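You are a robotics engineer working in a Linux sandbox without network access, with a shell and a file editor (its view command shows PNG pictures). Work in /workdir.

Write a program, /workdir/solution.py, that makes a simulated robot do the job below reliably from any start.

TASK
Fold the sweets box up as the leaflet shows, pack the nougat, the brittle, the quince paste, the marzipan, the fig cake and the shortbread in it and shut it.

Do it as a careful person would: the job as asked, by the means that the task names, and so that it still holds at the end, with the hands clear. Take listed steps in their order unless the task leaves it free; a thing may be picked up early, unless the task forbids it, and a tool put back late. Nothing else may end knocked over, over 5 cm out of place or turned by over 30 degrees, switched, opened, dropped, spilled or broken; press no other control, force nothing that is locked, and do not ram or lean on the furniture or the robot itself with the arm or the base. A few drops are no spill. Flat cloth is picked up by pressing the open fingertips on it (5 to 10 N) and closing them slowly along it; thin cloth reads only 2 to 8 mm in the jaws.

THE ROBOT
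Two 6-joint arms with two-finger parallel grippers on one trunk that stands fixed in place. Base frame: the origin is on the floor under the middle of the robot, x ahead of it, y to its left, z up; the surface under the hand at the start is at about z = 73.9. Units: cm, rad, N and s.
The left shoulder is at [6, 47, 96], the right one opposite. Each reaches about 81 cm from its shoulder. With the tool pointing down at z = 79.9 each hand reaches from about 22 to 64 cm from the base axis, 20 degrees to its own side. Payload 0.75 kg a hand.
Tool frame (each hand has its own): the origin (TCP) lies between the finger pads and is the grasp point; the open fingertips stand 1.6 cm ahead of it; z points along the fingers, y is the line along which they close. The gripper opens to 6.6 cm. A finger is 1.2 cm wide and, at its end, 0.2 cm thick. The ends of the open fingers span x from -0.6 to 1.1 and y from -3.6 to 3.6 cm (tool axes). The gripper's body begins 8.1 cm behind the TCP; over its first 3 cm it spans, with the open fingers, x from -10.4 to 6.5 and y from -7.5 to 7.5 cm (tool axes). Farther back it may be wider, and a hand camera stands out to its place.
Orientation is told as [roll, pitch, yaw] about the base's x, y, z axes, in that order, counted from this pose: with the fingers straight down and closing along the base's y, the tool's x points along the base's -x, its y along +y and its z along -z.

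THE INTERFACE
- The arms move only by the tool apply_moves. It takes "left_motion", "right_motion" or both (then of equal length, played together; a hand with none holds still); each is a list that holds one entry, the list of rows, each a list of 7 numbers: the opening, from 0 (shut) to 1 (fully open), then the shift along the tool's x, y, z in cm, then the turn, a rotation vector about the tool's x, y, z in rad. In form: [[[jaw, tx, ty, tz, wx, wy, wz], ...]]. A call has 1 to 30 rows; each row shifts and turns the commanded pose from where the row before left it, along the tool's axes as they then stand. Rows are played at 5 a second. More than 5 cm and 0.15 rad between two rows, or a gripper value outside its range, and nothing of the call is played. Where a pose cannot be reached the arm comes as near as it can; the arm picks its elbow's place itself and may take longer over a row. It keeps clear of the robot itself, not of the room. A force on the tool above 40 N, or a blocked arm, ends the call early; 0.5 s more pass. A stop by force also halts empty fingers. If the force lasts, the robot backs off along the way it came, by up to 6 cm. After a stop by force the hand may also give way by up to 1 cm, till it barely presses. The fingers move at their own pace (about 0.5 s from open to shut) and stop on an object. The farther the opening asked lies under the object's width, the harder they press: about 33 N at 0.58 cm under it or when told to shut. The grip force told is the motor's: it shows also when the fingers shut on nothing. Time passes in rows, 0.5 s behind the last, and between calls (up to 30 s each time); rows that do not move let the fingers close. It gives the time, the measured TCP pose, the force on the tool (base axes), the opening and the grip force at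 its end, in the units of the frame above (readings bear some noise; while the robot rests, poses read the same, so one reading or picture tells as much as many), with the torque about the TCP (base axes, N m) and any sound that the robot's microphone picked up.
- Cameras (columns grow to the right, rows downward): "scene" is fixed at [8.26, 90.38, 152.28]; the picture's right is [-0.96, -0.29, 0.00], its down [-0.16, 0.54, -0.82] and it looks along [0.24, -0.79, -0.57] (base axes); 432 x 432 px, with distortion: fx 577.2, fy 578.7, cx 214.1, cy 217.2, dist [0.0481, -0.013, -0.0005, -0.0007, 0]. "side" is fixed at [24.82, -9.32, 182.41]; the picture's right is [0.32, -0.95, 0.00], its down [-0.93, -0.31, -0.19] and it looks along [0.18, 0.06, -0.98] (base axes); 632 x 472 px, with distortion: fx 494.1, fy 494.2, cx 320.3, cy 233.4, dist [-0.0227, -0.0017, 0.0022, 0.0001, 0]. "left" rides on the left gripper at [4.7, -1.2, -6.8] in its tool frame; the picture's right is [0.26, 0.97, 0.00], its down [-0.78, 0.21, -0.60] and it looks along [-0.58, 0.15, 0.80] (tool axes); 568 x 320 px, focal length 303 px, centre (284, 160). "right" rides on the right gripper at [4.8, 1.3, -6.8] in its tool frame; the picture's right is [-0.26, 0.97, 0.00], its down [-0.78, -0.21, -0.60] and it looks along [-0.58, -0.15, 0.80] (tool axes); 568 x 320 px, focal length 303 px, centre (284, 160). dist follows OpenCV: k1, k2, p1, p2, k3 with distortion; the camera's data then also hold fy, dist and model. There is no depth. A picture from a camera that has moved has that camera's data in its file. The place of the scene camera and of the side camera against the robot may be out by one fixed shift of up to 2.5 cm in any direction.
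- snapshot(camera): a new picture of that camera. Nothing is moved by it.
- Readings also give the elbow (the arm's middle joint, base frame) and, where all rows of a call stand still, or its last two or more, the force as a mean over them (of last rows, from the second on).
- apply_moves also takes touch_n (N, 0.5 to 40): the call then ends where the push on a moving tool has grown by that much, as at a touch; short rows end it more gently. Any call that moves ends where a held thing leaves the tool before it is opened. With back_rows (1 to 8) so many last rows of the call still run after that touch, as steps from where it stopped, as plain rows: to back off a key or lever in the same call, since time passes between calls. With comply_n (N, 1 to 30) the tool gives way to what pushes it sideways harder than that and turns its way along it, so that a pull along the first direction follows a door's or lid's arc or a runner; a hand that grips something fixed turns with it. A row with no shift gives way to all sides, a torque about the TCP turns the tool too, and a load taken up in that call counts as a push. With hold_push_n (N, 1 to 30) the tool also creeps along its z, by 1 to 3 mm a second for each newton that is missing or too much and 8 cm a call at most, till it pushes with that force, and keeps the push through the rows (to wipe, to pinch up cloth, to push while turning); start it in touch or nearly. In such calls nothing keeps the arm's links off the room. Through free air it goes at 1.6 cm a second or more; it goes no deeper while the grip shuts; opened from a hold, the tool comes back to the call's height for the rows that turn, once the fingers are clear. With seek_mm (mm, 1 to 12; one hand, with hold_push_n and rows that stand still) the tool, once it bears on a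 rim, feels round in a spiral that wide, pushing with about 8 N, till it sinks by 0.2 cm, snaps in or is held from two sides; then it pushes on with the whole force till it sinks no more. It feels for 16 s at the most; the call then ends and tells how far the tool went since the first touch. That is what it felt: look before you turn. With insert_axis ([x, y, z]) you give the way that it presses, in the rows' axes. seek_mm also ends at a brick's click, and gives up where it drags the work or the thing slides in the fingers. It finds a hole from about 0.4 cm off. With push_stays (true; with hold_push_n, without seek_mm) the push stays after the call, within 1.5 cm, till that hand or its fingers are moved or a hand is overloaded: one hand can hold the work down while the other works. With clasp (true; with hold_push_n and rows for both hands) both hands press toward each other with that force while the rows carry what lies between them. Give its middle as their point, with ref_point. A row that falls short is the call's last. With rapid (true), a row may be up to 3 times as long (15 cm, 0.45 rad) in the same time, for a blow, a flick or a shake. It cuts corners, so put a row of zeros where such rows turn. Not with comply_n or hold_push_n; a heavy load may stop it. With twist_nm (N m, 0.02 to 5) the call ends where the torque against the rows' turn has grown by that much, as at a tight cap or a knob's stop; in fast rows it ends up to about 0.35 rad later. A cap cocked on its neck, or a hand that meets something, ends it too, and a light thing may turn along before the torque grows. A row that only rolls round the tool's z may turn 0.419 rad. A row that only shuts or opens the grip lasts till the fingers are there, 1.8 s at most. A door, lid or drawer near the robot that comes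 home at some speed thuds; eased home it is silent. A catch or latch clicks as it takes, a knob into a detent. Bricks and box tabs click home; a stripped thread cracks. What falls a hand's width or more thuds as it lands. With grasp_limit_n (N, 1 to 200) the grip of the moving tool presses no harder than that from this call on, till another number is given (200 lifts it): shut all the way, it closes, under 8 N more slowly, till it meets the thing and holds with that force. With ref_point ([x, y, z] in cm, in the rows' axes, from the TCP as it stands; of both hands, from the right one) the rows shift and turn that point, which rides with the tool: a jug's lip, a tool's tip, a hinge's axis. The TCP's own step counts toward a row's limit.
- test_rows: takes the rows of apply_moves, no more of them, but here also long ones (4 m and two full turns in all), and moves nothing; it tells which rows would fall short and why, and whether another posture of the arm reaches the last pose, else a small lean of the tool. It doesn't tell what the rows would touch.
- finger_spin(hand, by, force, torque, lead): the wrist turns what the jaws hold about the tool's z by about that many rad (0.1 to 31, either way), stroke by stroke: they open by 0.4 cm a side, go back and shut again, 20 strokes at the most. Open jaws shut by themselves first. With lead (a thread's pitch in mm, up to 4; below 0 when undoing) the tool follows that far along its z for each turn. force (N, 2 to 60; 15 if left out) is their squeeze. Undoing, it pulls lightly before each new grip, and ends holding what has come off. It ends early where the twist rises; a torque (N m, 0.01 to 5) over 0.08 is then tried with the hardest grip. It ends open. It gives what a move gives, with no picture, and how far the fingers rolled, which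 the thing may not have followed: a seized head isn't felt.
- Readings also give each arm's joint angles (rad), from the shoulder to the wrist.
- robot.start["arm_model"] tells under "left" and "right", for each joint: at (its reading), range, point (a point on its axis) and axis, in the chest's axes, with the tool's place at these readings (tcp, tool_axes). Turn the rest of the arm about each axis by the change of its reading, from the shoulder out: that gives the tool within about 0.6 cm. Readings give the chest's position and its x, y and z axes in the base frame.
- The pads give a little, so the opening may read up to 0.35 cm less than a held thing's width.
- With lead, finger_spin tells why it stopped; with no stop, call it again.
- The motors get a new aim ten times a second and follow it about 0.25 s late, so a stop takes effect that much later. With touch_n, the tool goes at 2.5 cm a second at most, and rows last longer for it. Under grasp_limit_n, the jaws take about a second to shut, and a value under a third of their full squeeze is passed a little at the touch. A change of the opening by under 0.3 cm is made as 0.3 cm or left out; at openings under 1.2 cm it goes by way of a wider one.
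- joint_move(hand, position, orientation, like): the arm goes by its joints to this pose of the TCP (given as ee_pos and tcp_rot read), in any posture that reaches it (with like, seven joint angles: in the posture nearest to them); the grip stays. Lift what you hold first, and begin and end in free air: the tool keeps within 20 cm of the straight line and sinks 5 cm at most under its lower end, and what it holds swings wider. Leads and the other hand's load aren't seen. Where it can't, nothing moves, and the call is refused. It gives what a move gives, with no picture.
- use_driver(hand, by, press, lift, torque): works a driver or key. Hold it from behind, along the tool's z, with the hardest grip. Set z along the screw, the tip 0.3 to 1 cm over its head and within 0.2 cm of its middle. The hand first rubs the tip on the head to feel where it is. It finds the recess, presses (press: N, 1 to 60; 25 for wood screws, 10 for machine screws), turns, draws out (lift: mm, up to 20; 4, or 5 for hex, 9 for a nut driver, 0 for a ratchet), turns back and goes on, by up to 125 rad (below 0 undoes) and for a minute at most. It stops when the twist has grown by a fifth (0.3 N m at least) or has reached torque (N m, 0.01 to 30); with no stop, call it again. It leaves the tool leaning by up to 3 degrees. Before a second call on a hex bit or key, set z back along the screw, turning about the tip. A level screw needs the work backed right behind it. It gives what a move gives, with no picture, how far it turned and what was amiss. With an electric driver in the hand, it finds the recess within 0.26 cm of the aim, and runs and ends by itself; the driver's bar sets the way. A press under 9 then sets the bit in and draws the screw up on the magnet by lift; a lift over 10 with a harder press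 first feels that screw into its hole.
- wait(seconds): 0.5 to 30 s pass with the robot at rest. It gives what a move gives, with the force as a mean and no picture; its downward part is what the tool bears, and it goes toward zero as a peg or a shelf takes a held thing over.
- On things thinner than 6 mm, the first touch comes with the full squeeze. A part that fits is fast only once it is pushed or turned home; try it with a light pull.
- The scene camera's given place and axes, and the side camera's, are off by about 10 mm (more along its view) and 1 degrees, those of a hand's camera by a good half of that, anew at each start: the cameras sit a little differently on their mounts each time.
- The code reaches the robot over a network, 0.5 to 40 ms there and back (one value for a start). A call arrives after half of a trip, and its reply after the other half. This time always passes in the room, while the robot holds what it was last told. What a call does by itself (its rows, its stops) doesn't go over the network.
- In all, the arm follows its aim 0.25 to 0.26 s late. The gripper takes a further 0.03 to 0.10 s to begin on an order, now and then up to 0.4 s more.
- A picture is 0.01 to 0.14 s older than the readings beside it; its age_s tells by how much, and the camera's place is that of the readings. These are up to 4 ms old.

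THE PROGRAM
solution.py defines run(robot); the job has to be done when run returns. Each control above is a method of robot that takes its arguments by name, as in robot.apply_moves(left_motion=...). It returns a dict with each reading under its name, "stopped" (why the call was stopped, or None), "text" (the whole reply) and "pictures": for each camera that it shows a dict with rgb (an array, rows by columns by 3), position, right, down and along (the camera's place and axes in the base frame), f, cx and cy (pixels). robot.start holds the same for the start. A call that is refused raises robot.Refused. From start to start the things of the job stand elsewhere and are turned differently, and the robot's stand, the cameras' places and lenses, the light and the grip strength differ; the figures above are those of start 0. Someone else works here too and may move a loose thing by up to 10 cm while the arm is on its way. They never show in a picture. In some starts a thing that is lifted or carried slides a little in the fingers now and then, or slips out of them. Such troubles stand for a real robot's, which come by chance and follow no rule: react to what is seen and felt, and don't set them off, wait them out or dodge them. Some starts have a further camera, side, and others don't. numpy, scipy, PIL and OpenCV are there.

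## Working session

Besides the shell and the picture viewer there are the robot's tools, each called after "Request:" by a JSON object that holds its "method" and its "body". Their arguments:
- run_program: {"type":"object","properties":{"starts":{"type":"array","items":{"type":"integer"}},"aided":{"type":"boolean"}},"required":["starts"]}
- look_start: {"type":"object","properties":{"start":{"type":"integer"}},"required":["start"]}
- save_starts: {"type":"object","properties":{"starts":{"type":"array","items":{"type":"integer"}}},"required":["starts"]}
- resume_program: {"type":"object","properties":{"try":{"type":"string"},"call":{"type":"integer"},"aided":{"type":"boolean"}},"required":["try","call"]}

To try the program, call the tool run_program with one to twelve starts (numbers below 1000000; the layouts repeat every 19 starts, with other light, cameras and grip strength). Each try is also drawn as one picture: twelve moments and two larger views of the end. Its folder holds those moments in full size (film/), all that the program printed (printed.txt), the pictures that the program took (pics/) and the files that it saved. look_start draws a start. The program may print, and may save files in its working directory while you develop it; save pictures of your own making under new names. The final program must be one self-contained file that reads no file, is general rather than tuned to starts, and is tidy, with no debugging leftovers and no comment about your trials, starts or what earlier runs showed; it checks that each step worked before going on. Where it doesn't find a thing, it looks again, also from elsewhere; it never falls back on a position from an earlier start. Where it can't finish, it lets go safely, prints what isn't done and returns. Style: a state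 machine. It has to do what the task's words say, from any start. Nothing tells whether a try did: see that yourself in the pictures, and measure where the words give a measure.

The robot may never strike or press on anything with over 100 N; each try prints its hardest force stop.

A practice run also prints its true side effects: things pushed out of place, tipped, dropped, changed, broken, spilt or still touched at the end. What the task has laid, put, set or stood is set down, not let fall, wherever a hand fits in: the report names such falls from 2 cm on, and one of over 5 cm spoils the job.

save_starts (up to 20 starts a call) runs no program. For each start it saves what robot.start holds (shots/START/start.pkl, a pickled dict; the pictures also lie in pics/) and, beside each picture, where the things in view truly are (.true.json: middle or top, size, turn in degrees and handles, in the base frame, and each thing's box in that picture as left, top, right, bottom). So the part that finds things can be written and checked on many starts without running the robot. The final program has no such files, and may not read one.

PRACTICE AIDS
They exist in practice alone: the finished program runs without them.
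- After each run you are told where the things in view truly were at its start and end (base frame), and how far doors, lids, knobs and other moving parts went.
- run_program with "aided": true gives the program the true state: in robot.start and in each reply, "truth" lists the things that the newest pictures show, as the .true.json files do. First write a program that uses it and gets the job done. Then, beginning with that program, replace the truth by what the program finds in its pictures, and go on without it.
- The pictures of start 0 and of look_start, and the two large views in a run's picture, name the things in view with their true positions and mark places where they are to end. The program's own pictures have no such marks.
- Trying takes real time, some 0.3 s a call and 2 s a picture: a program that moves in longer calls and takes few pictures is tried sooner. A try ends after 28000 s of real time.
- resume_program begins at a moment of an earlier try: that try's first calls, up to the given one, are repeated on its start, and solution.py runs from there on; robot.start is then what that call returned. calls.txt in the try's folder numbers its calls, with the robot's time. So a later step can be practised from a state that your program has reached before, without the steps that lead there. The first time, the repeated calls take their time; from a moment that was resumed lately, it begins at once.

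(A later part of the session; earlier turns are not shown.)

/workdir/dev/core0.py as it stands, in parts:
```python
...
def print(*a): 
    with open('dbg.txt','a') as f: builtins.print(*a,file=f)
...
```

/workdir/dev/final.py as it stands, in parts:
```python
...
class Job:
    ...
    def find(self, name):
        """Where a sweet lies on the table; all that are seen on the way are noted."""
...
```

```bash
cd /workdir; cat src/b_vision.py
```

```text
# ----------------------------------------------------------------------------------------------------- the box

Panel = namedtuple('Panel', 'name parent hinge outward outline')
SIDES = {'near': -1, 'far': 1}
CARD = 0.3
FLOOR, WALL, LID = 10.15, 4.9, 19.3
EAR_CREASE, WING_CREASE = 9.85, 9.7


def blank_panels():
    """The panels of the flat blank in box axes, each after the one that it is hinged to."""
    def strip(name, parent, *half):
        hinge = half[0][1]
        outline = np.array([*half, *[(-u, v) for u, v in half[::-1]]])
        return Panel(name, parent, vec(0, hinge, 0), vec(0, np.sign(hinge), 0), outline)

    panels = [strip('floor', None, (10.15, -10.15), (10.15, 10.15)),
              strip('front wall', 'floor', (10.25, 10.15), (10.25, 15.05)),
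              strip('wall top', 'front wall', (9.85, 15.05), (9.85, 15.65)),
              strip('inner wall', 'wall top', (9.85, 15.65), (9.85, 20.37)),
              strip('back wall', 'floor', (10.15, -10.15), (10.15, -15.05)),
              strip('lid', 'back wall', (9.7, -15.05), (9.7, -34.35)),
              strip('flap', 'lid', (9.27, -34.35), (8.1, -38.49))]
    for side, s in SIDES.items():
        def part(name, parent, hinge, outward, *outline):
            return Panel(f'{side} {name}', parent, vec(*hinge, 0), vec(*outward, 0), np.array(outline) * [s, 1])

        panels += [part('side', 'floor', (s * FLOOR, 0), (s, 0),
                        (10.15, -9.85), (15.04, -9.85), (15.04, 9.85), (10.15, 9.85)),
                   part('front ear', f'{side} side', (0, EAR_CREASE), (0, 1),
                        (10.46, 9.85), (14.85, 9.85), (14.85, 13.85), (13.9, 15.77), (10.46, 15.77)),
                   part('back ear', f'{side} side', (0, -EAR_CREASE), (0, -1),
                        (10.46, -9.85), (14.85, -9.85), (14.85, -13.47), (13.9, -15.45), (10.46, -15.45)),
                   part('wing', 'lid', (s * WING_CREASE, 0), (s, 0), (9.7, -15.4), (10.27, -15.68), (11.6, -16.6),
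                        (12.95, -18.43), (13.82, -20.3), (13.82, -32.2), (9.7, -33.75))]
    return panels


PANELS = blank_panels()
BOX_KEYS = ['x', 'y', 'yaw'] + [panel.name for panel in PANELS[1:]]


def spins(axis, angles):
    return Rotation.from_rotvec(np.outer(np.radians(angles), axis)).as_matrix()


def box_faces(states, eye):
    """For rows of values in the order of BOX_KEYS: the corners of each panel's face towards the eye."""
    frames = {'floor': (spins(UP, states[:, 2]), np.c_[states[:, :2], np.full(len(states), CARD / 2)])}
    for panel, angles in zip(PANELS[1:], states[:, 3:].T):
        (R, t), Q = frames[panel.parent], spins(np.cross(panel.outward, UP), angles)
        frames[panel.name] = R @ Q, t + np.einsum('nij,nj->ni', R, panel.hinge - Q @ panel.hinge)
    faces = []
    for panel in PANELS:
        R, t = frames[panel.name]
        corners = t[:, None] + np.einsum('nij,kj->nki', R[:, :, :2], panel.outline)
        facing = np.tanh(((eye - t) * R[:, :, 2]).sum(1))
        faces.append(corners + (CARD / 2 * facing[:, None] * R[:, :, 2])[:, None])
    return faces


class Box(dict):
    """What is known of the box: its place, its yaw and the angle of each crease."""

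    def __init__(self, **known):
        super().__init__(dict.fromkeys(BOX_KEYS, 0.0), **known)

    def placed(self, x, y, yaw):
        return Box(**{**self, 'x': x, 'y': y, 'yaw': yaw})

    @property
    def pose(self):
        return vec(self['x'], self['y'], self['yaw'])

    @property
    def axes(self):
        return turned(UP, self['yaw'])

    @property
    def U(self):
        return self.axes[:, 0]

    @property
    def V(self):
        return self.axes[:, 1]

    def at(self, u, v, z):
        return vec(self['x'], self['y'], 0) + self.axes @ vec(u, v, z)

    def local(self, p):
        return self.axes.T @ (p - self.at(0, 0, 0))


# ------------------------------------------------------------------------------------------------------ vision

FINGER = np.array([[-0.5, 0, 1.6], [0.5, 0, 1.6], [0.5, 0.17, 1.6], [-0.5, 0.17, 1.6],
                   [-1.42, 0.25, -1], [1.27, 0.16, -1], [1.0, 1.33, -1], [-1.42, 0.9, -1]])
FINGER_ROOT = np.array([[-3, 0.6, -5.5], [1.9, 3.4, -5.5], [2.4, 0.5, -5.5], [-3, 3.4, -5.5], [2, 2, -3],
                        [2.8, 3.4, -4.5]])
CARD_TINT = vec(0.06, 0.15)


def search(score, mean, spread, rounds=8, count=90):
    """Maximises a score of rows of values by drawing them ever closer round the best ones."""
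    random, best = np.random.default_rng(0), mean
    for _ in range(rounds):
        trials = np.vstack([best, mean + spread * random.normal(size=(count, len(mean)))])
        elite = trials[np.argsort(-score(trials))[:max(10, count // 12)]]
        best, mean, spread = elite[0], elite.mean(0), 0.75 * elite.std(0) + 0.25 * spread
    return best


def soft_step(x, width):
    return 0.5 + 0.5 * np.tanh(x / width)


def pixels(image, points, order=1):
    return map_coordinates(image, [points[..., 1], points[..., 0]], order=order, mode='constant')


def tints(rgb):
    """Log ratios of red to green and of green to blue: they hardly change with shade or exposure."""
    logs = np.log(rgb + 2.0)
    return logs[..., :2] - logs[..., 1:]


class Camera:
    """A hand camera: its mount, measured from the fingertips, and the colour cast of its pictures."""

    def __init__(self, hand):
        self.hand = hand
        picture = hand.rig.call('snapshot', camera=hand.name)['pictures'][hand.name]
        p, R = hand.pose()
        self.place = R.T @ (picture['position'] - TABLE - p)
        self.axes = np.array([picture['right'], picture['down'], picture['along']]) @ R
        self.focus, self.centre = picture['f'], vec(picture['cx'], picture['cy']) - 0.5
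        self.shape = picture['rgb'].shape[:2]
        on_fingers = cv2.erode(self.finger_mask(hand.opening()), np.ones((41, 41))) > 0
        self.grey = np.median(tints(picture['rgb'][on_fingers]), axis=0)
        self.card = self.grey + CARD_TINT

    def image_of(self, q):
        """Pixels of points in the camera's axes."""
        return q[..., :2] / np.maximum(q[..., 2:], 0.5) * self.focus + self.centre

    def fingers(self, corners, opening, place):
        return [self.image_of(((corners + vec(0, opening / 2, 0)) * vec(1, s, 1) - TIP - place) @ self.axes.T)
                for s in (-1, 1)]

    def finger_mask(self, opening):
        mask = np.zeros(self.shape, np.uint8)
        for points in self.fingers(np.vstack([FINGER, FINGER_ROOT]), opening, self.place):
            cv2.fillConvexPoly(mask, cv2.convexHull(points.astype(np.int32)), 1)
        return cv2.dilate(mask, np.ones((7, 7)))

    def aim(self, target, R, distance):
        """The waypoint from which the target shows just above the gap between the fingers."""
        return dict(p=target - R @ (distance * unit(vec(0, -0.1, 1)) @ self.axes + self.place), R=R)

    def shoot(self):
        rgb = self.hand.rig.call('snapshot', camera=self.hand.name)['pictures'][self.hand.name]['rgb']
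        return View(self, rgb, self.hand.joints(), self.hand.opening())

    def learn_card(self, views):
        """Moves the tint of card to where the bright pixels near it are densest."""
        colours = np.vstack([view.colour[::4, ::4].reshape(-1, 3) for view in views])
        found = tints(colours)
        for width in (0.05, 0.05, 0.04, 0.04, 0.03, 0.03):
            weights = colours[:, 1] ** 2 * np.exp(-0.5 * (((found - self.card) / width) ** 2).sum(1))
            self.card = weights @ found / (weights.sum() + 1e-9)

    def learn_mount(self, views):
        """Finds the camera's place from the outline of the open fingers, which stay dark in every view."""
        brightest = np.log(np.max([view.colour[..., 1] for view in views], axis=0) + 2)
        opening, edges = views[0].opening, []
        for points in self.fingers(FINGER, opening, self.place):
            hull = cv2.convexHull(points.astype(np.float32), clockwise=True, returnPoints=False).ravel()
            edges.append(np.array([(a, b) for a, b in zip(hull, np.roll(hull, -1)) if min(a, b) < 4]))

        def contrast(image, reach, places):
            total, along = 0, np.linspace(0.05, 0.95, 12)[:, None]
            for points, pairs in zip(self.fingers(FINGER, opening, places[:, None]), edges):
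                a, b = points[:, pairs[:, 0], None], points[:, pairs[:, 1], None]
                out = (b - a)[..., ::-1] * vec(-1, 1) / norm(b - a, axis=-1, keepdims=True) * reach
                step = pixels(image, a + along * (b - a) + out) - pixels(image, a + along * (b - a) - out)
                lengths = norm(FINGER[pairs[:, 0]] - FINGER[pairs[:, 1]], axis=1)
                total = total + np.clip(step, -0.8, 0.8).mean(2) @ lengths
            return total

        for reach, spread in ((8, 0.6), (3, 0.15), (1.2, 0.05)):
            image = cv2.GaussianBlur(brightest, (0, 0), reach / 2)
            self.place = search(lambda places: contrast(image, reach, places), self.place, np.full(3, spread), 6, 300)


class View:
    """One picture with the joints at which it was taken."""

    def __init__(self, camera, rgb, joints, opening):
        self.camera, self.joints, self.opening = camera, joints, opening
        self.colour = cv2.GaussianBlur(rgb.astype(np.float32), (0, 0), 0.9)
        self.refresh()

    def refresh(self):
        """Applies the present calibration. `cardness` is 1 on card, -1 on the background and 0 on the robot."""
        camera = self.camera
        p, R = camera.hand.pose_at(self.joints)
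        self.eye, self.axes = p + R @ camera.place, camera.axes @ R.T
        self.free = 1.0 - camera.finger_mask(self.opening)
        red, yellow = np.moveaxis(tints(self.colour) - camera.card, -1, 0)
        coloured = soft_step(np.maximum(np.abs(red) - 0.09, yellow - 0.16), 0.03)
        grey = soft_step(-yellow - 0.07, 0.02) * (1 - coloured * (red > 0))
        card = (1 - coloured) * (1 - grey) * self.free
        green = self.colour[..., 1]
        level = np.percentile(green[card > 0.5], 60) if (card > 0.5).sum() > 100 else 120
        lit, dazzled = soft_step(green / level - 0.4, 0.1), soft_step(self.colour.max(2) - 248, 4)
        bright = soft_step(green / level - 0.9, 0.15)
        self.cardness = (card * lit - coloured * (1 - grey) - 0.5 * grey * bright) * (1 - dazzled) * self.free

    def seen(self, points):
        """Points in the camera's axes."""
        return (points - self.eye) @ self.axes.T

    def spread_out(self, image, centre, half, cell):
        """An image of this view as it lies on a level square round the centre."""
        steps = np.arange(-half, half, cell)
        x, y = np.meshgrid(steps, steps)
        q = self.seen(centre + np.dstack([x, y, 0 * x]))
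        where = self.camera.image_of(q).astype(np.float32)
        where[q[..., 2] < 1] = -1
        return cv2.remap(image.astype(np.float32), where, None, cv2.INTER_LINEAR)


class Plan:
    """The cardness of a view spread out on the table top, to be compared with the outlines of solids."""

    def __init__(self, view, centre, half=45, cell=0.36):
        self.eye, self.corner, self.cell = view.eye, centre[:2] - half, cell
        self.values = view.spread_out(view.cardness, centre, half, cell)

    def cells(self, points):
        """Where the lines of sight through the points meet the table."""
        stretch = self.eye[2] / np.maximum(self.eye[2] - points[..., 2:], 1)
        return (self.eye[:2] + (points[..., :2] - self.eye[:2]) * stretch - self.corner) / self.cell

    def covers(self, faces):
        polygons = [np.round(16 * self.cells(face)).astype(np.int32) for face in faces]
        for corners in zip(*polygons):
            mask = np.zeros(self.values.shape, np.uint8)
            for polygon in corners:
                cv2.fillConvexPoly(mask, polygon, 1, shift=4)
            yield mask

    def scores(self, faces):
        """The sum of the image, in cm2, under each of the solids."""
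        return np.array([cv2.mean(self.values, mask)[0] * cv2.countNonZero(mask)
                         for mask in self.covers(faces)]) * self.cell ** 2


def outline_samples():
    """Points along all panel edges, as the indices of two corners, the share of the way, and the panel."""
    samples, first = [], 0
    for number, panel in enumerate(PANELS):
        count = len(panel.outline)
        for a in range(count):
            b = (a + 1) % count
            n = max(1, int(norm(panel.outline[b] - panel.outline[a]) / 0.6))
            samples += [(first + a, first + b, (i + 0.5) / n, number) for i in range(n)]
        first += count
    a, b, share, number = np.array(samples).T
    return a.astype(int), b.astype(int), share[:, None], number.astype(int)


class BoxFit:
    """Fits the box to one view: by the area of card first, then by the edges of its outline.

    `spreads` names the values that may have changed, each with how far. The view itself may be off by a small
    shift and turn of the camera, the last six unknowns.
    """
    FROM, TO, SHARE, PANEL = outline_samples()

    def __init__(self, view, box, spreads, wobble=(0.05, 0.003)):
        self.view, self.keys = view, list(spreads)
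        self.known = np.array([box[key] for key in BOX_KEYS])
        self.columns = [BOX_KEYS.index(key) for key in self.keys]
        self.expected = np.r_[self.known[self.columns], np.zeros(6)]
        self.spread = np.r_[list(spreads.values()), np.repeat(wobble, 3)]
        self.x = self.expected.copy()
        self.plan = Plan(view, box.at(0, -9, 0))

    def faces(self, rows):
        states = np.tile(self.known, (len(rows), 1))
        states[:, self.columns] = rows[:, :len(self.keys)]
        return box_faces(states, self.view.eye)

    def by_area(self, count=90):
        mean, spread = self.expected[:-6], self.spread[:-6]
        self.x[:-6] = search(lambda rows: self.plan.scores(self.faces(rows)) - (((rows - mean) / spread) ** 2).sum(1),
                             mean, spread, 9, count)
        return self

    def in_image(self, rows, points):
        turns = Rotation.from_rotvec(rows[:, -3:]).as_matrix()
        return self.view.camera.image_of(np.einsum('nij,nkj->nki', turns, self.view.seen(points)) + rows[:, None, -6:-3])

    def outline(self, rows):
        corners = np.concatenate(self.faces(rows), axis=1)
        return self.in_image(rows, corners[:, self.FROM] * (1 - self.SHARE) + corners[:, self.TO] * self.SHARE)

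    def silhouette(self):
        """Which samples should show against the background, and their outward normals in the image."""
        def normals(corners, middles):
            along = corners[self.TO] - corners[self.FROM]
            out = along[:, ::-1] * vec(1, -1) / (norm(along, axis=1, keepdims=True) + 1e-9)
            return out * np.sign(((corners[self.FROM] - middles[self.PANEL]) * out).sum(1, keepdims=True))

        rows = self.x[None]
        faces = self.faces(rows)
        corners, middles = np.hstack(faces)[0], np.array([face[0].mean(0) for face in faces])
        points = corners[self.FROM] * (1 - self.SHARE) + corners[self.TO] * self.SHARE
        beside = self.plan.cells(points) + 2 * normals(self.plan.cells(corners), self.plan.cells(middles))
        shown = (pixels(next(self.plan.covers(faces)), beside, 0) == 0) & (self.view.seen(points)[:, 2] > 4)
        return shown, normals(self.in_image(rows, corners[None])[0], self.in_image(rows, middles[None])[0])

    def edges(self, points, normals, reach):
        """How far along its normal each point has an edge from card to background, and whether it has one."""
        steps = np.arange(-reach - 4, reach + 4.1, 0.5)
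        lines = points[:, None] + steps[:, None] * normals[:, None]
        slope = np.abs(np.gradient(pixels(self.view.colour[..., 1], lines), axis=1))[:, 8:-8]
        cardness = pixels(self.view.cardness, lines)
        inside, outside = cardness[:, :-16] + cardness[:, 3:-13], -cardness[:, 16:] - cardness[:, 13:-3]
        strength = slope * np.clip(np.minimum(inside, 2 * outside), 0, 1) * (1 - 0.4 * np.abs(steps[8:-8]) / reach)
        row, best = np.arange(len(points)), strength[:, 1:-1].argmax(1) + 1
        before, peak, after = (slope[row, best + i] for i in (-1, 0, 1))
        between = np.clip(0.5 * (before - after) / np.minimum(before - 2 * peak + after, -1e-6), -1, 1)
        return steps[8 + best] + 0.5 * between, strength[row, best] > 1.2

    def by_edges(self, reaches=(10, 7, 5, 3, 3)):
        nudges = np.diag(self.spread * 1e-3)
        for reach in reaches:
            (shown, normals), points = self.silhouette(), self.outline(np.vstack([self.x, self.x + nudges]))
            offsets, found = self.edges(points[0], normals, reach)
            used = shown & found
            J = ((points[1:, used] - points[0, used]) * normals[used]).sum(2).T / 1e-3
            step, noise = np.zeros(len(self.x)), max(0.7, reach / 5)
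            for _ in range(5):
                weights = 0.3 / (noise ** 2 + (offsets[used] - J @ step) ** 2)
                self.information = J.T @ (weights[:, None] * J) + np.eye(len(step))
                pull = J.T @ (weights * offsets[used]) + (self.expected - self.x) / self.spread
                step = np.linalg.solve(self.information, pull)
            self.x = self.x + step * self.spread
        clear = np.all([np.abs(pixels(self.view.cardness, points[0] + d * normals)) > 0.25 for d in (-4, 4)], axis=0)
        self.matched = int((used & (np.abs(offsets) < 2)).sum())
        self.quality = self.matched / max(40, (shown & (clear | used)).sum())
        return self

    def values(self):
        return dict(zip(self.keys, self.x))

    def covariance(self):
        return np.linalg.inv(self.information) * np.outer(self.spread, self.spread)

    def doubt(self):
        """The largest standard error of the values."""
        return np.sqrt(np.diag(self.covariance())[:-6].max())


def calibrate(views, box):
    """Finds each arm's joint offsets and camera tilt, and the pose of the flat blank, from views of it.

    Returns how many of each hand's views agree with the result.
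    """
    cameras = list(dict.fromkeys(view.camera for view in views))
    mounts = {camera: (camera.place, camera.axes) for camera in cameras}
    spread = np.tile(np.radians([1.2, 1.2, 1.5, 2.5, 2.5, 2.5, 0.5, 0.5, 0.5]), len(cameras))
    unsteady = np.diag(np.repeat([0.05, 0.002], 3) ** 2)

    def adopt(x):
        box.update(zip(BOX_KEYS, x[:3]))
        for camera, part in zip(cameras, np.split(x[3:], len(cameras))):
            (place, axes), tilt = mounts[camera], spin(part[6:])
            camera.hand.offsets, camera.place, camera.axes = part[:6], tilt @ place, axes @ tilt.T

    def sighting(view, rough):
        """The blank's origin and axes as the camera saw them, and the weights of their errors."""
        view.refresh()
        guess = Box(**BoxFit(view, box, dict(x=2.5, y=2.5, yaw=4)).by_area(60).values()) if rough else box
        fit = BoxFit(view, guess, {}, (1.5, 0.06))
        fit.by_edges((16, 12, 8, 5, 3, 3) if rough else (5, 3, 3))
        turn, weights = spin(fit.x[3:]), np.linalg.cholesky(np.linalg.inv(fit.covariance() + unsteady)).T
        origin = turn @ view.seen(guess.at(0, 0, 0)) + fit.x[:3]
        return view, origin, turn @ view.axes @ guess.axes, weights * (fit.quality > 0.5)

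    def errors(x, sightings):
        adopt(x)
        rows = []
        for view, origin, axes, weights in sightings:
            p, R = view.camera.hand.pose_at(view.joints)
            to_camera = view.camera.axes @ R.T
            turn = axes @ (to_camera @ box.axes).T
            shift = origin - turn @ to_camera @ (box.at(0, 0, 0) - p - R @ view.camera.place)
            rows.append(weights @ np.r_[shift, rotvec(turn)])
        return np.r_[np.ravel(rows), x[3:] / spread]

    x = np.r_[box.pose, np.zeros(len(spread))]
    for rough in (True, False):
        sightings = [sighting(view, rough) for view in views]
        x = least_squares(errors, x, x_scale=np.r_[1, 1, 2, spread], loss='soft_l1', f_scale=2, max_nfev=20,
                          args=(sightings,)).x
        misfit = norm(errors(x, sightings)[:6 * len(views)].reshape(-1, 6), axis=1)
    good = [view for (view, _, _, weights), error in zip(sightings, misfit) if weights.any() and error < 8]
    return [sum(view.camera is camera for view in good) for camera in cameras]


# -------------------------------------------------------------------------------------------------- the sweets

Sweet = namedtuple('Sweet', 'length width tint slot')
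Sighting = namedtuple('Sighting', 'p yaw score')
SWEET_HEIGHT = 1.85
SWEETS = {'nougat': Sweet(9, 3.8, (0.23, 0.85), (-4.9, -3.8)),
          'brittle': Sweet(8.5, 3, (0.85, 0.13), (-0.15, -3.8)),
          'quince paste': Sweet(6, 4.2, (0.66, 0.55), (4.8, -2.9)),
          'marzipan': Sweet(6.2, 3.6, (-0.22, 0.42), (0, 4.6)),
          'fig cake': Sweet(5.2, 4.4, (0.34, -0.26), (5.2, 4.2)),
          'shortbread': Sweet(5, 4, (-0.3, -0.35), (-5.2, 4.4))}


def find_sweet(view, sweet, centre, half):
    """Looks round the centre, on its level, for a pale label within a border of the sweet's colour.

    The score is 1 for a perfect match in full view.
    """
    found, tint = tints(view.colour) - view.camera.grey, np.array(sweet.tint)
    along = (found - CARD_TINT) @ unit(tint - CARD_TINT) / norm(tint - CARD_TINT)
    aside = norm(found - CARD_TINT - np.clip(along, 0, 1.4)[..., None] * (tint - CARD_TINT), axis=2)
    lit = view.free * soft_step(view.colour.max(2) / np.percentile(view.colour.max(2), 95) - 0.25, 0.06)
    pale = soft_step(0.15 - norm(found - CARD_TINT, axis=2), 0.04) * lit
    own = soft_step(along - 0.55, 0.15) * soft_step(0.1 + 0.12 * along - aside, 0.04) * lit
    clues = np.dstack([pale - own, own - pale])

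    def best(centre, half, cell, yaws):
        steps = np.arange(-int(5.5 / cell), int(5.5 / cell) + 1) * cell
        (x, y), half = np.meshgrid(steps, steps), half + steps[-1]
        image, sightings = view.spread_out(clues, centre + SWEET_HEIGHT * UP, half, cell), []
        for yaw in yaws:
            beyond = np.maximum(np.abs(x * cos(yaw) + y * sin(yaw)) - 0.41 * sweet.length,
                                np.abs(y * cos(yaw) - x * sin(yaw)) - 0.385 * sweet.width)
            label = np.clip(0.5 - beyond / cell, 0, 1)
            border = np.clip(0.5 - (beyond - 0.4) / cell, 0, 1) - label
            inner, outer = (cv2.matchTemplate(image[..., i], (part / part.sum()).astype(np.float32), cv2.TM_CCORR)
                            for i, part in enumerate((label, border)))
            _, score, _, place = cv2.minMaxLoc(np.minimum(inner, outer) / 2 + (inner + outer) / 4)
            sightings.append(Sighting(centre + (vec(*place, 0) * cell - (half - steps[-1]) * vec(1, 1, 0)), yaw, score))
        return max(sightings, key=lambda sighting: sighting.score)

    rough = best(centre, half, 0.25, np.arange(0, 180, 8))
    return best(rough.p, 0.8, 0.08, rough.yaw + np.arange(-9, 10, 1.5))
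```

```bash
cd /workdir; cat dev/harness.py dev/stage.sh dev/build.sh dev/sum.sh dev/pics.py dev/ed.py dev/dry.py; tail -5 solution.py; nproc
```

```text
# ---- development harness (not part of the final program)
import pickle, time, os, traceback
RESUME = None
STOP = None
np.set_printoptions(precision=2, suppress=True, linewidth=220, legacy='1.25')
def dbg(*a):
    with open('dbg.txt', 'a') as f: f.write(' '.join(map(str, a)) + '\n')
TRUE = {'near': 'right', 'far': 'left'}
def true_name(k):
    w = k.split(); n = ' '.join(TRUE.get(x, x) for x in w)
    return 'lid flap' if k == 'flap' else n.replace('wing', 'lid wing')
def short(k): return ''.join(w[0] for w in k.split())
class Spy:
    def __init__(s, robot, start): s.r, s.start, s.Refused, s.n, s.job, s.truth, s.pics = robot, start, robot.Refused, 0, None, {}, 0
    def __getattr__(s, control):
        def call(**k):
            s.n += 1
            try: r = getattr(s.r, control)(**k)
            except s.Refused as e: s.n -= 1; dbg('-', control, 'REFUSED', e); raise
            fr = [f.name for f in traceback.extract_stack()[:-1] if f.name not in ('call', 'play', 'move', 'step', 'run', '<module>', '<listcomp>', '<lambda>')][-2:]
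            if control == 'snapshot':
                s.truth = {t['name'].replace('sweets box ', ''): t for t in r.get('truth', [])}; s.pics += 1
                pickle.dump(dict(cam=k['camera'], pic=r['pictures'][k['camera']], read={a: b for a, b in r.items() if a not in ('pictures', 'text', 'truth')}, truth=s.truth), open(f'snaps/{s.n}.pkl', 'wb'))
            elif s.job:
                s.job.rig.reply.update(r); out = []
                for h in (s.job.left, s.job.right):
                    if h.name + '_motion' in k or k.get('hand') == h.name:
                        p, R = h.pose(); e = '' if 'hand' in k else f'e{(p - h.p).round(1)}'
                        out.append(f"{h.name[0]}{s.job.box.local(p).round(1)}{e} F{h.force().round().astype(int)} j{h.opening()}")
                dbg(s.n, f"{r['time_s']:.0f}s", '.'.join(fr), *out, r['stopped'] or '', *[l for l in r['text'].splitlines() if not l.startswith(('left_', 'right_', 'time_s', 'chest', 'left joints', 'right joints'))])
            return r
        return call
def true_state(T):
    b = T.get('sweets box'); out = f"{b['centre'][:2]} {(b['yaw']) % 360 - 180:.1f} t{b.get('tilt')}" if b else ''
    return out + ' ' + ' '.join(f"{short(k)}={T[true_name(k)]['now']:.0f}" for k in BOX_KEYS[3:] if abs(T.get(true_name(k), {}).get('now', 0)) > 1)
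HAND = ('offsets', 'bias', 'jaw', 'q', 'sent', 'slack', 'f', 'm', 'p', 'R')
def run(robot):
    os.makedirs('snaps', exist_ok=True); os.makedirs('states', exist_ok=True); t0 = time.time()
    saved = RESUME and min([dict(pickle.load(open('/workdir/runs/%s/states/%d.pkl' % r, 'rb')), call=r[1]) for r in RESUME],
                           key=lambda d: abs(d['reply']['time_s'] - robot.start['time_s']) + norm(vec(*d['reply']['right_ee_pos']) - robot.start['right_ee_pos']))
    spy = Spy(robot, dict(robot.start, **({**saved['reply'], 'arm_model': saved['model']} if saved else {})))
    job = spy.job = Job(spy)
    if saved:
        spy.n = saved['call']; job.box = Box(**saved['box']); job.index, job.failures, job.held_down, job.rig.heard = saved['rest']
        job.index = job.states.index(saved['state']) if saved['state'] in job.states else job.index
        job.sweets = {k: Sighting(*v) for k, v in saved['sweets'].items()}
        for h in (job.left, job.right):
            vars(h).update(saved[h.name]); c = job.cameras[h.name] = Camera.__new__(Camera); vars(c).update(saved['cam' + h.name], hand=h)
        if saved['state'][0] != 'pack': job.view = True
    edges = BoxFit.by_edges
    def by_edges(fit, *a):
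        edges(fit, *a)
        if fit.keys: dbg(f"   fit {spy.n} q{fit.quality:.2f} n{fit.matched} d{fit.doubt():.1f}", *[f'{short(k)}={v:.1f}' for k, v in fit.values().items()], '| TRUE', true_state(spy.truth))
        return fit
    BoxFit.by_edges = by_edges
    G = Job.step.__globals__; finder, cal = G['find_sweet'], G['calibrate']
    def find(view, sweet, *a):
        f = finder(view, sweet, *a); n = [k for k, v in SWEETS.items() if v is sweet][0]; t = spy.truth.get(n)
        dbg(f'   sweet {spy.n} {n} {f.p.round(1)} {f.yaw:.0f} s{f.score:.2f}', *(['err', (f.p - t['centre'])[:2].round(1), round((f.yaw - t['yaw'] + 90) % 180 - 90), 'tilt', t.get('tilt')] if t else []))
        return f
    def calib(views, box):
        r = cal(views, box); dbg('   calibrated', r, len(views), box.pose, '| TRUE', true_state(spy.truth), *[np.degrees(h.offsets).round(1) for h in (job.left, job.right)]); return r
    G['find_sweet'], G['calibrate'] = find, calib
    G['print'] = lambda *a: (dbg('!!!', *a), __import__('builtins').print(*[str(x)[:130] for x in a]))
    try:
        while EXP(job, spy) if EXP else True:
            state = job.states[job.index]
            d = dict(model=spy.start['arm_model'], reply={k: v for k, v in job.rig.reply.items() if k not in ('pictures', 'truth')}, box=dict(job.box), state=state,
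                     rest=(job.index, job.failures, job.held_down, job.rig.heard), sweets={k: tuple(v) for k, v in job.sweets.items()})
            for h in (job.left, job.right):
                d[h.name] = {k: getattr(h, k) for k in HAND}
                if h.name in job.cameras: d['cam' + h.name] = {k: v for k, v in vars(job.cameras[h.name]).items() if k != 'hand'}
            pickle.dump(d, open(f'states/{spy.n}.pkl', 'wb'))
            dbg(f"=== {state} call {spy.n} sim {job.rig.reply['time_s']:.0f} real {time.time() - t0:.0f} at {time.strftime('%H:%M:%S')} pics {spy.pics}")
            if STOP and state[:len(STOP)] == STOP or sum(job.failures.values()) >= MAXFAIL or not job.step(): break
    except Exception as e:
        dbg(traceback.format_exc()); print('CRASH', repr(e))
    finally:
        dbg(f"=== end call {spy.n} sim {job.rig.reply['time_s']:.0f} real {time.time() - t0:.0f} at {time.strftime('%H:%M:%S')}")
MAXFAIL = 99
EXP = None
def peek(job, cam='scene'):
    job.rig.robot.snapshot(camera=cam); dbg('   peek', job.rig.robot.n, true_state(job.rig.robot.truth))
#!/bin/bash
# usage: dev/stage.sh "RESUME=('091_start3',120); STOP=('curl',); MAXFAIL=2"
cd /workdir; dev/build.sh && (cat dev/final.py dev/harness.py; echo "$1") > solution.py && python3 -m py_compile solution.py
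#!/bin/bash
cd /workdir; cat src/[a-z]_*.py > dev/final.py; python3 -m py_compile dev/final.py
#!/bin/bash
# summary of a batch: dev/sum.sh 093
for d in /workdir/runs/$1_*; do echo "## $(basename $d) $(grep '=== end' $d/dbg.txt | cut -c9-45) last: $(grep '=== (' $d/dbg.txt | tail -1 | cut -c5-50)"; grep -E "!!!|REFUSED|Error" $d/dbg.txt | cut -c1-170; done
"""python3 dev/pics.py run:call ... -> view/a.png"""
import sys,pickle,glob,cv2,numpy as np
ims=[]
for a in sys.argv[1:]:
    r,c=a.split(':'); d=glob.glob(f'/workdir/runs/{r}')[0]
    for k in c.split(','):
        im=pickle.load(open(f'{d}/snaps/{k}.pkl','rb'))['pic']['rgb'].copy(); cv2.putText(im,f'{r}:{k}',(4,14),0,.5,(255,0,0),1); ims.append(im)
while len(ims)%2: ims.append(ims[0]*0)
cv2.imwrite('/workdir/view/a.png',np.vstack([np.hstack(ims[i:i+2]) for i in range(0,len(ims),2)])[...,::-1])
"""tiny edit helper: from ed import *; sub('d_job', old, new)"""
def sub(f, old, new):
    p = f'/workdir/src/{f}.py' if '/' not in f else f'/workdir/{f}'; s = open(p).read()
    assert s.count(old) == 1, (f, s.count(old), old[:70])
    open(p, 'w').write(s.replace(old, new))
"""Kinematic dry run of dev/final.py: python3 dev/dry.py [starts] ; looks return the expected state plus a small error"""
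import sys,pickle,json,time; sys.path.insert(0,'/workdir/dev')
import final
from final import *
np.set_printoptions(precision=2,suppress=True,linewidth=200,legacy='1.25')
class Fake:
    class Refused(Exception): pass
    def __init__(s,n):
        s.start=pickle.load(open(f'/workdir/shots/{n}/start.pkl','rb')); s.r=dict(s.start); s.calls=0; s.pics=0; s.width=.19
        s.arm={h:Arm(s.start['arm_model'][h],s.start['chest position']) for h in('left','right')}; s.q={h:np.array(s.r[h+'_joint angles'])[JOINTS] for h in s.arm}
    def out(s):
        s.calls+=1
        for h,a in s.arm.items():
            p,R,_=a.forward(s.q[h]); s.r[h+'_ee_pos']=list(p+TABLE); s.r[h+'_tcp_rot']=list(Rotation.from_matrix(R@TOOL_DOWN).as_euler('xyz')); s.r[h+'_joint angles']=list(np.insert(s.q[h],2,0))
        return dict(s.r,stopped=None,text='heard: click')
    def apply_moves(s,left_motion=None,right_motion=None,**k):
        for h,mo in(('left',left_motion),('right',right_motion)):
            if not mo: continue
            assert 1<=len(mo[0])<=30; json.dumps(mo); p,R,_=s.arm[h].forward(s.q[h])
            for r in mo[0]: p=p+R@r[1:4]; R=R@spin(r[4:]); s.q[h],e=s.arm[h].inverse(p,R,s.q[h]); s.r[h+'_opening']=round(max(s.width,r[0]*6.6),2)
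        s.r['time_s']+=.5+.2*len((left_motion or right_motion)[0]); return s.out()
    def joint_move(s,hand,position,orientation,like): s.q[hand]=np.array(like)[JOINTS]; s.r['time_s']+=2; return s.out()
    def wait(s,seconds): s.r['time_s']+=seconds; return s.out()
    def snapshot(s,camera): s.pics+=1; return s.out()
def truth(n):
    T={}
    for c in('scene','side','left','right'):
        try: d=json.load(open(f'/workdir/shots/{n}/pics/000_{c}.true.json'))
        except FileNotFoundError: continue
        for t in (d['things'] if isinstance(d,dict) else d): T[t['name']]=t
    return T
def dry(n,noise=1,verbose=False,psi=None):
    f=Fake(n); job=Job(f); T=truth(n); rnd=np.random.default_rng(n); b=T['sweets box']; P=[*b['centre'][:2],b['yaw']%360-180]
    class Fit:
        quality=1
        def __init__(s,view,box,spreads): s.box=box; s.first=spreads['x']==7
        def by_area(s,c=0): return s
        def by_edges(s): return s
        def doubt(s): return 0
        def values(s):
            if s.first: return dict(zip(BOX_KEYS,P))
            st=job.states[job.index]; v={}
            if st[0] in('place','shift','crease') and getattr(job,'noised',None)!=tuple(s.box.pose): v=dict(zip(BOX_KEYS,s.box.pose+noise*rnd.uniform(-1,1,3)*[.8,.8,3])); job.noised=tuple(v.values())
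            if st[0]=='raise_ear' and s.box[st[1]+' back ear']==40: v[st[1]+' back ear']=52
            if st[0]=='tip' and psi: v['back wall'],v['lid']=psi
            return v
    final.BoxFit=Fit; final.calibrate=lambda v,b:[5,5]; Camera.learn_card=Camera.learn_mount=lambda *a:None; View.__init__=View.refresh=lambda *a:None; Hand.trim=lambda *a:None
    def find(view,sw,c,half):
        nm=[k for k,v in SWEETS.items() if v is sw][0]; t=T[nm]
        if half==11: w=f.width; f.width=.19; return Sighting(job.box.at(*sw.slot,.3),0,float(w>1))
        return Sighting(vec(*t['centre'][:2],0),t['yaw'],1)
    final.find_sweet=find; g=Job.close_in
    def grasp(s,*a):
        R,w=g(s,*a); f.width=w; d=[round(np.degrees(np.arccos(-R[i]['R'][2,2]))) for i in(0,-1)]
        if abs(d[0]-d[1])>7: print('  ',n,a[0],'leans',d)
        return R,w
    job.close_in=lambda *a:grasp(job,*a); final.print=lambda *a:print('  ',n,*a)
    while True:
        st=job.states[job.index]; t=f.r['time_s']; k=f.pics; c=time.process_time(); ok=job.step()
        if verbose: print(st,round(f.r['time_s']-t),'s',f.pics-k,'pics',round(time.process_time()-c,1),'cpu')
        if not ok: break
        if job.failures[st]: job.index=job.states.index(st)+1; job.failures.clear()
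        if job.index>=len(job.states): break
    print(n,np.round(P),'sim',round(f.r['time_s']),'calls',f.calls,'pics',f.pics); return job
if __name__=='__main__':
    for n in map(int,sys.argv[1:]): dry(n,verbose=len(sys.argv)==2)
    way=lambda sign:[at(a,sign,0.2*min(1,a/30)) for a in np.linspace(0,86,13)]
    sign=hand.easiest(way,(1,-1)); hand.pinch(at(0,sign),3,11); W=way(sign)
    for i in (1,4,7,10):
        hand.move(*W[i:i+3]); peek(job)
    peek(job,'right'); return False
2
```

```bash
cd /workdir; grep -h "out of reach" runs/*/dbg.txt | cut -c1-400 | tail -8; echo; grep -n "out of reach" -B6 -A6 runs/095_start3/dbg.txt runs/094_start0/dbg.txt | cut -c1-330 | head -60; grep -rh "out of reach" runs/*/calls.txt | cut -c1-300 | head -5
```

```text
72 91s let_go.release l[-7.5 18.4  0.9]e[ 0.2 -2.7 -2.5] F[ 0 -2  4] j1.42  left hand out of reach, approached as far as the arm can: row 1 (row 1: the arm can't take that pose from this posture; short by 0.0 cm and 0.052 rad)

runs/094_start0/dbg.txt-20-66 85s picture.rise r[-12.7 -13.8  14.9]e[-0.  -0.  -0.1] F[ 0  0 -3] j6.55 
runs/094_start0/dbg.txt-21-67 86s jump.swing r[ -7.1 -18.8  23.8] F[-4  0 -1] j6.55 
runs/094_start0/dbg.txt-22-   fit 68 q1.00 n144 d1.0 x=42.2 y=-24.4 y=5.5 nbe=47.2 | TRUE [42.5, -24.3] 6.0 t0 nbe=48
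runs/094_start0/dbg.txt-23-69 88s jump.swing r[-16.3  -6.8  24.1] F[4 1 0] j6.55 
runs/094_start0/dbg.txt-24-   fit 70 q0.98 n168 d0.2 x=42.5 y=-24.6 y=5.5 | TRUE [42.5, -24.3] 6.0 t0 nbe=48
runs/094_start0/dbg.txt-25-71 90s let_go.release r[-16.6  -6.5  24.1]e[-0.1 -0.2  0.1] F[3 2 0] j6.55 
runs/094_start0/dbg.txt:26:72 91s let_go.release l[-7.5 18.4  0.9]e[ 0.2 -2.7 -2.5] F[ 0 -2  4] j1.42  left hand out of reach, approached as far as the arm can: row 1 (row 1: the arm can't take that pose from this posture; short by 0.0 cm and 0.052 rad)
runs/094_start0/dbg.txt-27-73 93s let_go.rise l[-8.5 20.1 13.1]e[-1.  -1.2 -6.9] F[-1 -1 -3] j1.49 
runs/094_start0/dbg.txt-28-=== end call 73 sim 93 real 51 at 15:01:29
```

```bash
cd /workdir; tail -30 runs/095_start3/dbg.txt | cut -c1-260; echo; tail -32 runs/093_start3/dbg.txt | cut -c1-260; python3 dev/pics.py 095_start3:215,217,219,221,222
```

```text
208 325s hover.rise r[ -7.1 -17.8  23.2]e[ 0.1 -0.1  0.5] F[2 0 0] j2.98 
209 327s jump.swing r[ 8.2 10.4 11.1] F[-8 -5  1] j2.98 
210 328s pinch.hover r[ 8.4 10.4  8.3]e[0.  0.2 0.1] F[1 1 2] j2.98 
211 328s hover.trim r[ 8.3 10.1  8. ]e[-0.1 -0.2 -0.2] F[-8 -6  0] j2.98 
212 329s hover.trim r[ 8.4 10.4  8. ]e[-0.   0.1 -0.1] F[ 2  1 -2] j2.98 
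213 331s EXP.pinch r[ 7.2 10.4  3.1]e[-0.1  0.1 -0.2] F[3 2 7] j0.19 
214 332s _run_code.EXP r[ 7.5  7.7 10.6]e[ 0.3 -0.   0. ] F[ 7  3 -1] j0.19 
   peek 215 [38.9, -25.8] -1.0 t20 ns=80 nfe=80 fs=80 ffe=84 fbe=91
216 334s _run_code.EXP r[ 7.6  2.8 16.7]e[0.4 0.2 0.3] F[ 6  1 -2] j0.19 
   peek 217 [38.9, -27.9] -2.0 t40 ns=80 nfe=80 fs=79 ffe=85 fbe=91
218 335s _run_code.EXP r[ 7.6 -4.  20.6]e[0.4 0.2 0.6] F[0 0 2] j0.19 
   peek 219 [39.0, -30.9] -3.0 t61 ns=80 nfe=80 fs=79 ffe=85 fbe=91
220 336s _run_code.EXP r[  7.4 -11.9  21.3]e[0.2 0.  0.5] F[-4  1  3] j0.19 
   peek 221 [38.9, -34.3] -4.0 t85 ns=80 nfe=80 fs=77 ffe=85 fbe=91
   peek 222 [38.9, -34.3] -4.0 t85 ns=80 nfe=80 fs=77 ffe=85 fbe=91
=== end call 222 sim 336 real 17 at 15:10:39

203 319s take_side.trim r[11.  -4.2  2.4]e[ 0.  -0.1 -0.1] F[ 5  3 -3] j0.19 
204 321s shift.release r[10.3 -1.3  9.5]e[-0.2 -0.3 -0.1] F[ 0  0 -3] j3.97 
205 322s picture.rise r[10.3 -1.2 14.9]e[-0.2 -0.2 -0.1] F[ 0  0 -2] j6.57 
206 324s jump.swing r[ -7.1 -17.8  23.2] F[3 1 2] j6.57 
   fit 207 q0.88 n149 d0.2 x=37.9 y=-25.1 y=-0.1 | TRUE [38.5, -25.1] 0.0 t0 nfe=80 nbe=92 ffe=80
=== ('tip',) call 207 sim 324 real 573 at 14:53:57 pics 29
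208 325s hover.rise r[ -7.1 -17.8  23.1]e[ 0.1 -0.   0.5] F[ 3  2 -1] j2.98 
209 327s jump.swing r[ 8.2 10.3 11.1] F[-8 -6  0] j2.98 
210 328s pinch.hover r[ 8.4 10.5  8.2]e[0.  0.2 0.1] F[1 1 1] j2.98 
211 328s hover.trim r[ 8.3 10.1  7.9]e[-0.  -0.2 -0.3] F[-3  0  0] j2.98 
212 329s hover.trim r[ 8.3 10.2  8.3]e[-0.1 -0.1  0.1] F[-6 -5  0] j2.98 
213 331s tip.pinch r[ 7.3 10.4  3.5]e[0.1 0.1 0.2] F[ 1 -1  6] j0.19 
214 338s _run_code.tip r[ 7.2 -4.3 20.3]e[ -0.  -14.6  17. ] F[ 3  1 -1] j0.19 
215 340s _run_code.tip r[ 7.1 10.3  3.6]e[-0.1  0.1  0.3] F[-7 -5  0] j0.19 
216 342s tip.release r[ 8.7 10.2 10.1]e[-0.2 -0.1 -0. ] F[ 1  1 -3] j2.48 
!!! ('tip',): the right hand cannot reach [ 46.8 -14.8  24.7]
217 344s let_go.release r[ 9.8 10.2 14.4]e[-0.  -0.1  0.3] F[-8 -7  0] j3.97 
218 345s let_go.release l[-0.6 33.3 12.5]e[ 0.1 -0.3  0.1] F[ 4 -4 -3] j1.49 
219 346s let_go.rise l[-0.7 33.2 20.2]e[-0.  -0.4  0.2] F[-1 -1 -3] j1.49 
=== ('tip',) call 219 sim 346 real 616 at 14:54:40 pics 29
220 347s pinch.hover r[ 8.2 10.2  7.7]e[-0.2 -0.1 -0.5] F[ 9  6 -2] j2.98 
221 348s hover.trim r[ 8.3 10.2  8.4]e[-0.  -0.1  0.2] F[ 5  5 -2] j2.98 
222 349s hover.trim r[ 8.4 10.3  8.5]e[0.1 0.  0.3] F[-6 -4  0] j2.98 
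223 351s tip.pinch r[ 7.5 10.3  4. ]e[0.3 0.  0.7] F[-2 -2  6] j0.19 
224 358s _run_code.tip r[ 7.1 -4.3 20.3]e[ -0.1 -14.6  17. ] F[ 1 -1 -1] j0.19 
225 360s _run_code.tip r[ 7.4 10.3  4. ]e[0.1 0.1 0.7] F[-6 -4  0] j0.19 
226 362s tip.release r[ 8.9 10.3 10.4]e[0.  0.  0.3] F[ 0  1 -3] j2.48 
!!! ('tip',): the right hand cannot reach [ 46.8 -14.8  24.7]
227 364s let_go.release r[ 9.8 10.3 14.4]e[0.  0.  0.4] F[-9 -6 -1] j3.97 
228 365s let_go.release l[-0.6 33.1 20.7]e[ 0.1 -0.5  0.7] F[ 3 -2 -2] j3.01 
=== ('tip',) call 228 sim 365 real 645 at 14:55:09 pics 29
=== end call 228 sim 365 real 645 at 14:55:09Traceback (most recent call last):
  File "/workdir/dev/pics.py", line 9, in <module>
    cv2.imwrite('/workdir/view/a.png',np.vstack([np.hstack(ims[i:i+2]) for i in range(0,len(ims),2)])[...,::-1])
                                                 ~~~~~~~~~^^^^^^^^^^^^
    return _nx.concatenate(arrs, 1, dtype=dtype, casting=casting)
           ~~~~~~~~~~~~~~~^^^^^^^^^^^^^^^^^^^^^^^^^^^^^^^^^^^^^^^
ValueError: all the input array dimensions except for the concatenation axis must match exactly, but along dimension 0, the array at index 0 has size 320 and the array at index 1 has size 432
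```

```bash
cd /workdir; grep -a -o -h "[a-z]* hand out of reach[^\\n]\{0,200\}" -r runs --include=*.pkl --include=*.txt | cut -c1-230 | sort | uniq -c | sort -rn | head -20; grep -a -l "out of reach" -r runs | head -20; sed -n 70,74p runs/094_start0/calls.txt | cut -c1-300; sed -n 1,20p runs/094_start0/dbg.txt | cut -c1-200
```

```text
     11 right hand out of reach, approached as far as the arm ca
      5 left hand out of reach, approached as far as the arm ca
runs/093_start3/solution.py
runs/092_start3/solution.py
runs/091_start11/solution.py
runs/075_start17/log.pkl
runs/004_start17/log.pkl
runs/091_start3/solution.py
runs/092_start17/solution.py
runs/093_start8/solution.py
runs/093_start8/states/206.pkl
runs/093_start8/states/197.pkl
runs/093_start8/states/187.pkl
runs/093_start8/states/126.pkl
runs/093_start8/states/233.pkl
runs/093_start8/states/221.pkl
runs/093_start8/states/173.pkl
runs/095_start3/solution.py
runs/037_start17/log.pkl
runs/093_start14/solution.py
runs/092_start8/solution.py
runs/093_start17/solution.py
70 88.2 s snapshot
71 89.8 s apply_moves
72 91.1 s apply_moves
73 92.9 s apply_moves
47 60s hover.hover l[-6.6 18.3  3.4]e[ 0.4 -0.1  0.5] F[-2  3  2] j0.0 
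48 61s hover.trim l[-6.8 18.3  3.1]e[ 0.2 -0.   0.2] F[0 0 2] j0.0 
49 62s hover.trim l[-7.1 18.5  2.8]e[-0.1  0.1 -0.1] F[-2  1  2] j0.0 
50 64s hold_down.press l[-7.1 18.6  0.3]e[-0.1  0.2 -0.1] F[ 0 -4 16] j0.0 
51 64s jump.swing r[ -7.3 -18.7  24. ] F[-4 -1 -2] j6.55 
   fit 52 q1.00 n132 d0.2 x=42.3 y=-24.5 y=5.8 | TRUE [42.5, -24.3] 6.0 t0 
53 66s jump.swing r[-12.7 -12.8   9.2] F[0 0 2] j6.55 
54 67s hover.hover r[-12.7 -12.8   2.4]e[-0.  -0.1  0.1] F[2 0 3] j6.55 
55 68s hover.trim r[-12.7 -12.7   2.2]e[-0.  0. -0.] F[-4  1  2] j6.55 
56 69s <genexpr>.pry r[-12.6 -12.7   0.9]e[0.1 0.1 0.1] F[0 0 2] j6.55 
57 70s <genexpr>.pry r[-12.6 -12.7   0.8]e[0.1 0.1 0.1] F[ 1 -1  5] j6.55 
58 71s <genexpr>.pry r[-12.6 -12.7   0.8]e[0.1 0.1 0. ] F[1 1 5] j6.52 
59 72s <genexpr>.pry r[-12.6 -12.7   0.8]e[0.1 0.1 0. ] F[-1  1  6] j6.52 
60 74s <genexpr>.pry r[-12.6 -12.4   0.7]e[ 0.2 -0.8 -0. ] F[ -5 -12   3] j6.61 
61 76s <genexpr>.pry r[-12.7 -11.5   4. ]e[-0.   0.1  0.3] F[-2 -8  1] j6.61 
62 78s <genexpr>.pry r[-12.6 -13.5   4.1]e[0.1 0.  0.2] F[-2  0 -2] j6.55 
63 80s EXP.raise_ear r[-12.5 -13.3   1.8]e[0.1 0.1 0.1] F[-1 -1  2] j6.55 
64 80s raise_ear.trim r[-12.9 -13.5   1.7]e[-0.1 -0.1 -0.1] F[-1  1  2] j6.55 
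65 84s EXP.raise_ear r[-12.8 -13.7   8.3]e[-0.1  0.  -0. ] F[-1  0 -3] j6.55 
66 85s picture.rise r[-12.7 -13.8  14.9]e[-0.  -0.  -0.1] F[ 0  0 -3] j6.55 
```

```bash
cd /workdir; python3 - <<'E'
import pickle,glob
for f in sorted(glob.glob('runs/*/log.pkl')):
    try: L=pickle.load(open(f,'rb'))
    except Exception as e: continue
    for i,x in enumerate(L):
        s=repr(x)
        j=s.find('out of reach, app')
        if j>0: print(f,i,len(L),s[j-12:j+260].split('\\n')[0])
for f in sorted(glob.glob('runs/09*/states/*.pkl')):
    d=pickle.load(open(f,'rb')); t=d['reply'].get('text','')
    if 'out of reach' in t: print(f,d['state'],[l for l in t.splitlines() if 'out of reach' in l])
E
grep -n "=== (" runs/093_start8/dbg.txt | cut -c1-100; grep -n -E "^(11[5-9]|12[0-9]) " runs/093_start8/dbg.txt | cut -c1-200
```

```text
runs/003_start17/log.pkl 6 22 'right hand out of reach, approached as far as the arm can': 'row 4 (row 4: joint 6 at its end (1 is at the shoulder); short by 0.9 cm and 0.035 rad)', "right joints allow a turn about the tool's z of": [0.0, -6.109], 'chest position': [-0.03, 0.02, 96.0], 'chest axes': [
runs/003_start17/log.pkl 7 22 'right hand out of reach, approached as far as the arm can': "row 1 (row 1: the arm would meet the robot's body; short by 0.5 cm and 0.0 rad)", "right joints allow a turn about the tool's z of": [0.0, -3.142], 'chest position': [-0.03, 0.02, 96.0], 'chest axes': [[1.0, 0.
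runs/003_start17/log.pkl 8 22 'right hand out of reach, approached as far as the arm can': "row 1 (row 1: the arm would meet the robot's body; short by 0.5 cm and 0.0 rad)", "right joints allow a turn about the tool's z of": [0.0, -3.142], 'chest position': [-0.03, 0.02, 96.0], 'chest axes': [[1.0, 0.
1:=== ('survey',) call 0 sim 0 real 0 at 14:44:19 pics 0
20:=== ('place',) call 31 sim 36 real 62 at 14:45:21 pics 14
36:=== ('place',) call 45 sim 59 real 95 at 14:45:55 pics 14
48:=== ('raise_ear', 'near') call 56 sim 75 real 123 at 14:46:22 pics 15
75:=== ('fold_side', 'near') call 82 sim 107 real 184 at 14:47:23 pics 20
87:=== ('turn_ear', 'near', 'back') call 93 sim 134 real 234 at 14:48:14 pics 21
97:=== ('turn_ear', 'near', 'front') call 102 sim 157 real 272 at 14:48:51 pics 21
107:=== ('shift', 'near', (35.5, -25.5, 15)) call 111 sim 175 real 307 at 14:49:26 pics 21
123:=== ('raise_ear', 'far') call 126 sim 195 real 331 at 14:49:50 pics 23
171:=== ('fold_side', 'far') call 173 sim 256 real 432 at 14:51:32 pics 29
186:=== ('turn_ear', 'far', 'back') call 187 sim 287 real 487 at 14:52:26 pics 31
197:=== ('turn_ear', 'far', 'front') call 197 sim 310 real 536 at 14:53:15 pics 31
207:=== ('shift', 'far', (38, -25, 0)) call 206 sim 329 real 584 at 14:54:03 pics 31
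223:=== ('tip',) call 221 sim 349 real 625 at 14:54:44 pics 33
237:=== ('tip',) call 233 sim 373 real 660 at 14:55:19 pics 33
112:116 182s hover.rise r[ -1.6 -18.2  22. ]e[-0.  -0.   0.3] F[4 2 0] j3.96 
113:117 184s jump.swing r[-11.4  -1.   12.2] F[0 0 3] j3.96 
114:118 184s pinch.hover r[-11.4  -0.9   7.3]e[0.2 0.  0.3] F[0 0 3] j3.96 
115:119 185s hover.trim r[-11.6  -1.    7. ]e[ 0. -0.  0.] F[1 0 1] j3.96 
116:120 187s take_side.pinch r[-10.5  -0.7   2.9]e[0.1 0.3 0.8] F[-11  -8  31] j0.19 
117:121 190s shift.take_side r[-12.2  -5.    3. ]e[0.2 0.5 0.4] F[2 4 1] j0.19 
118:122 191s take_side.trim r[-12.2  -5.    2.9]e[0.2 0.4 0.4] F[-2  2 24] j0.19 
119:123 192s shift.release r[-9.9 -0.7  3. ]e[ 0.5  0.5 -6.6] F[0 0 0] j3.98 
120:124 193s picture.rise r[-11.   -1.6   7.1]e[-0.4 -0.7 -7.9] F[ 0  1 -3] j6.58 
121:125 195s jump.swing r[ -7.5 -18.5  21.5] F[ 0  0 -3] j6.58 
124:127 196s jump.swing r[ -7.6 -18.6  21.3] F[-3 -1  0] j6.58 
126:129 198s jump.swing r[-16.5  -6.3  21.7] F[4 2 0] j6.58 
```

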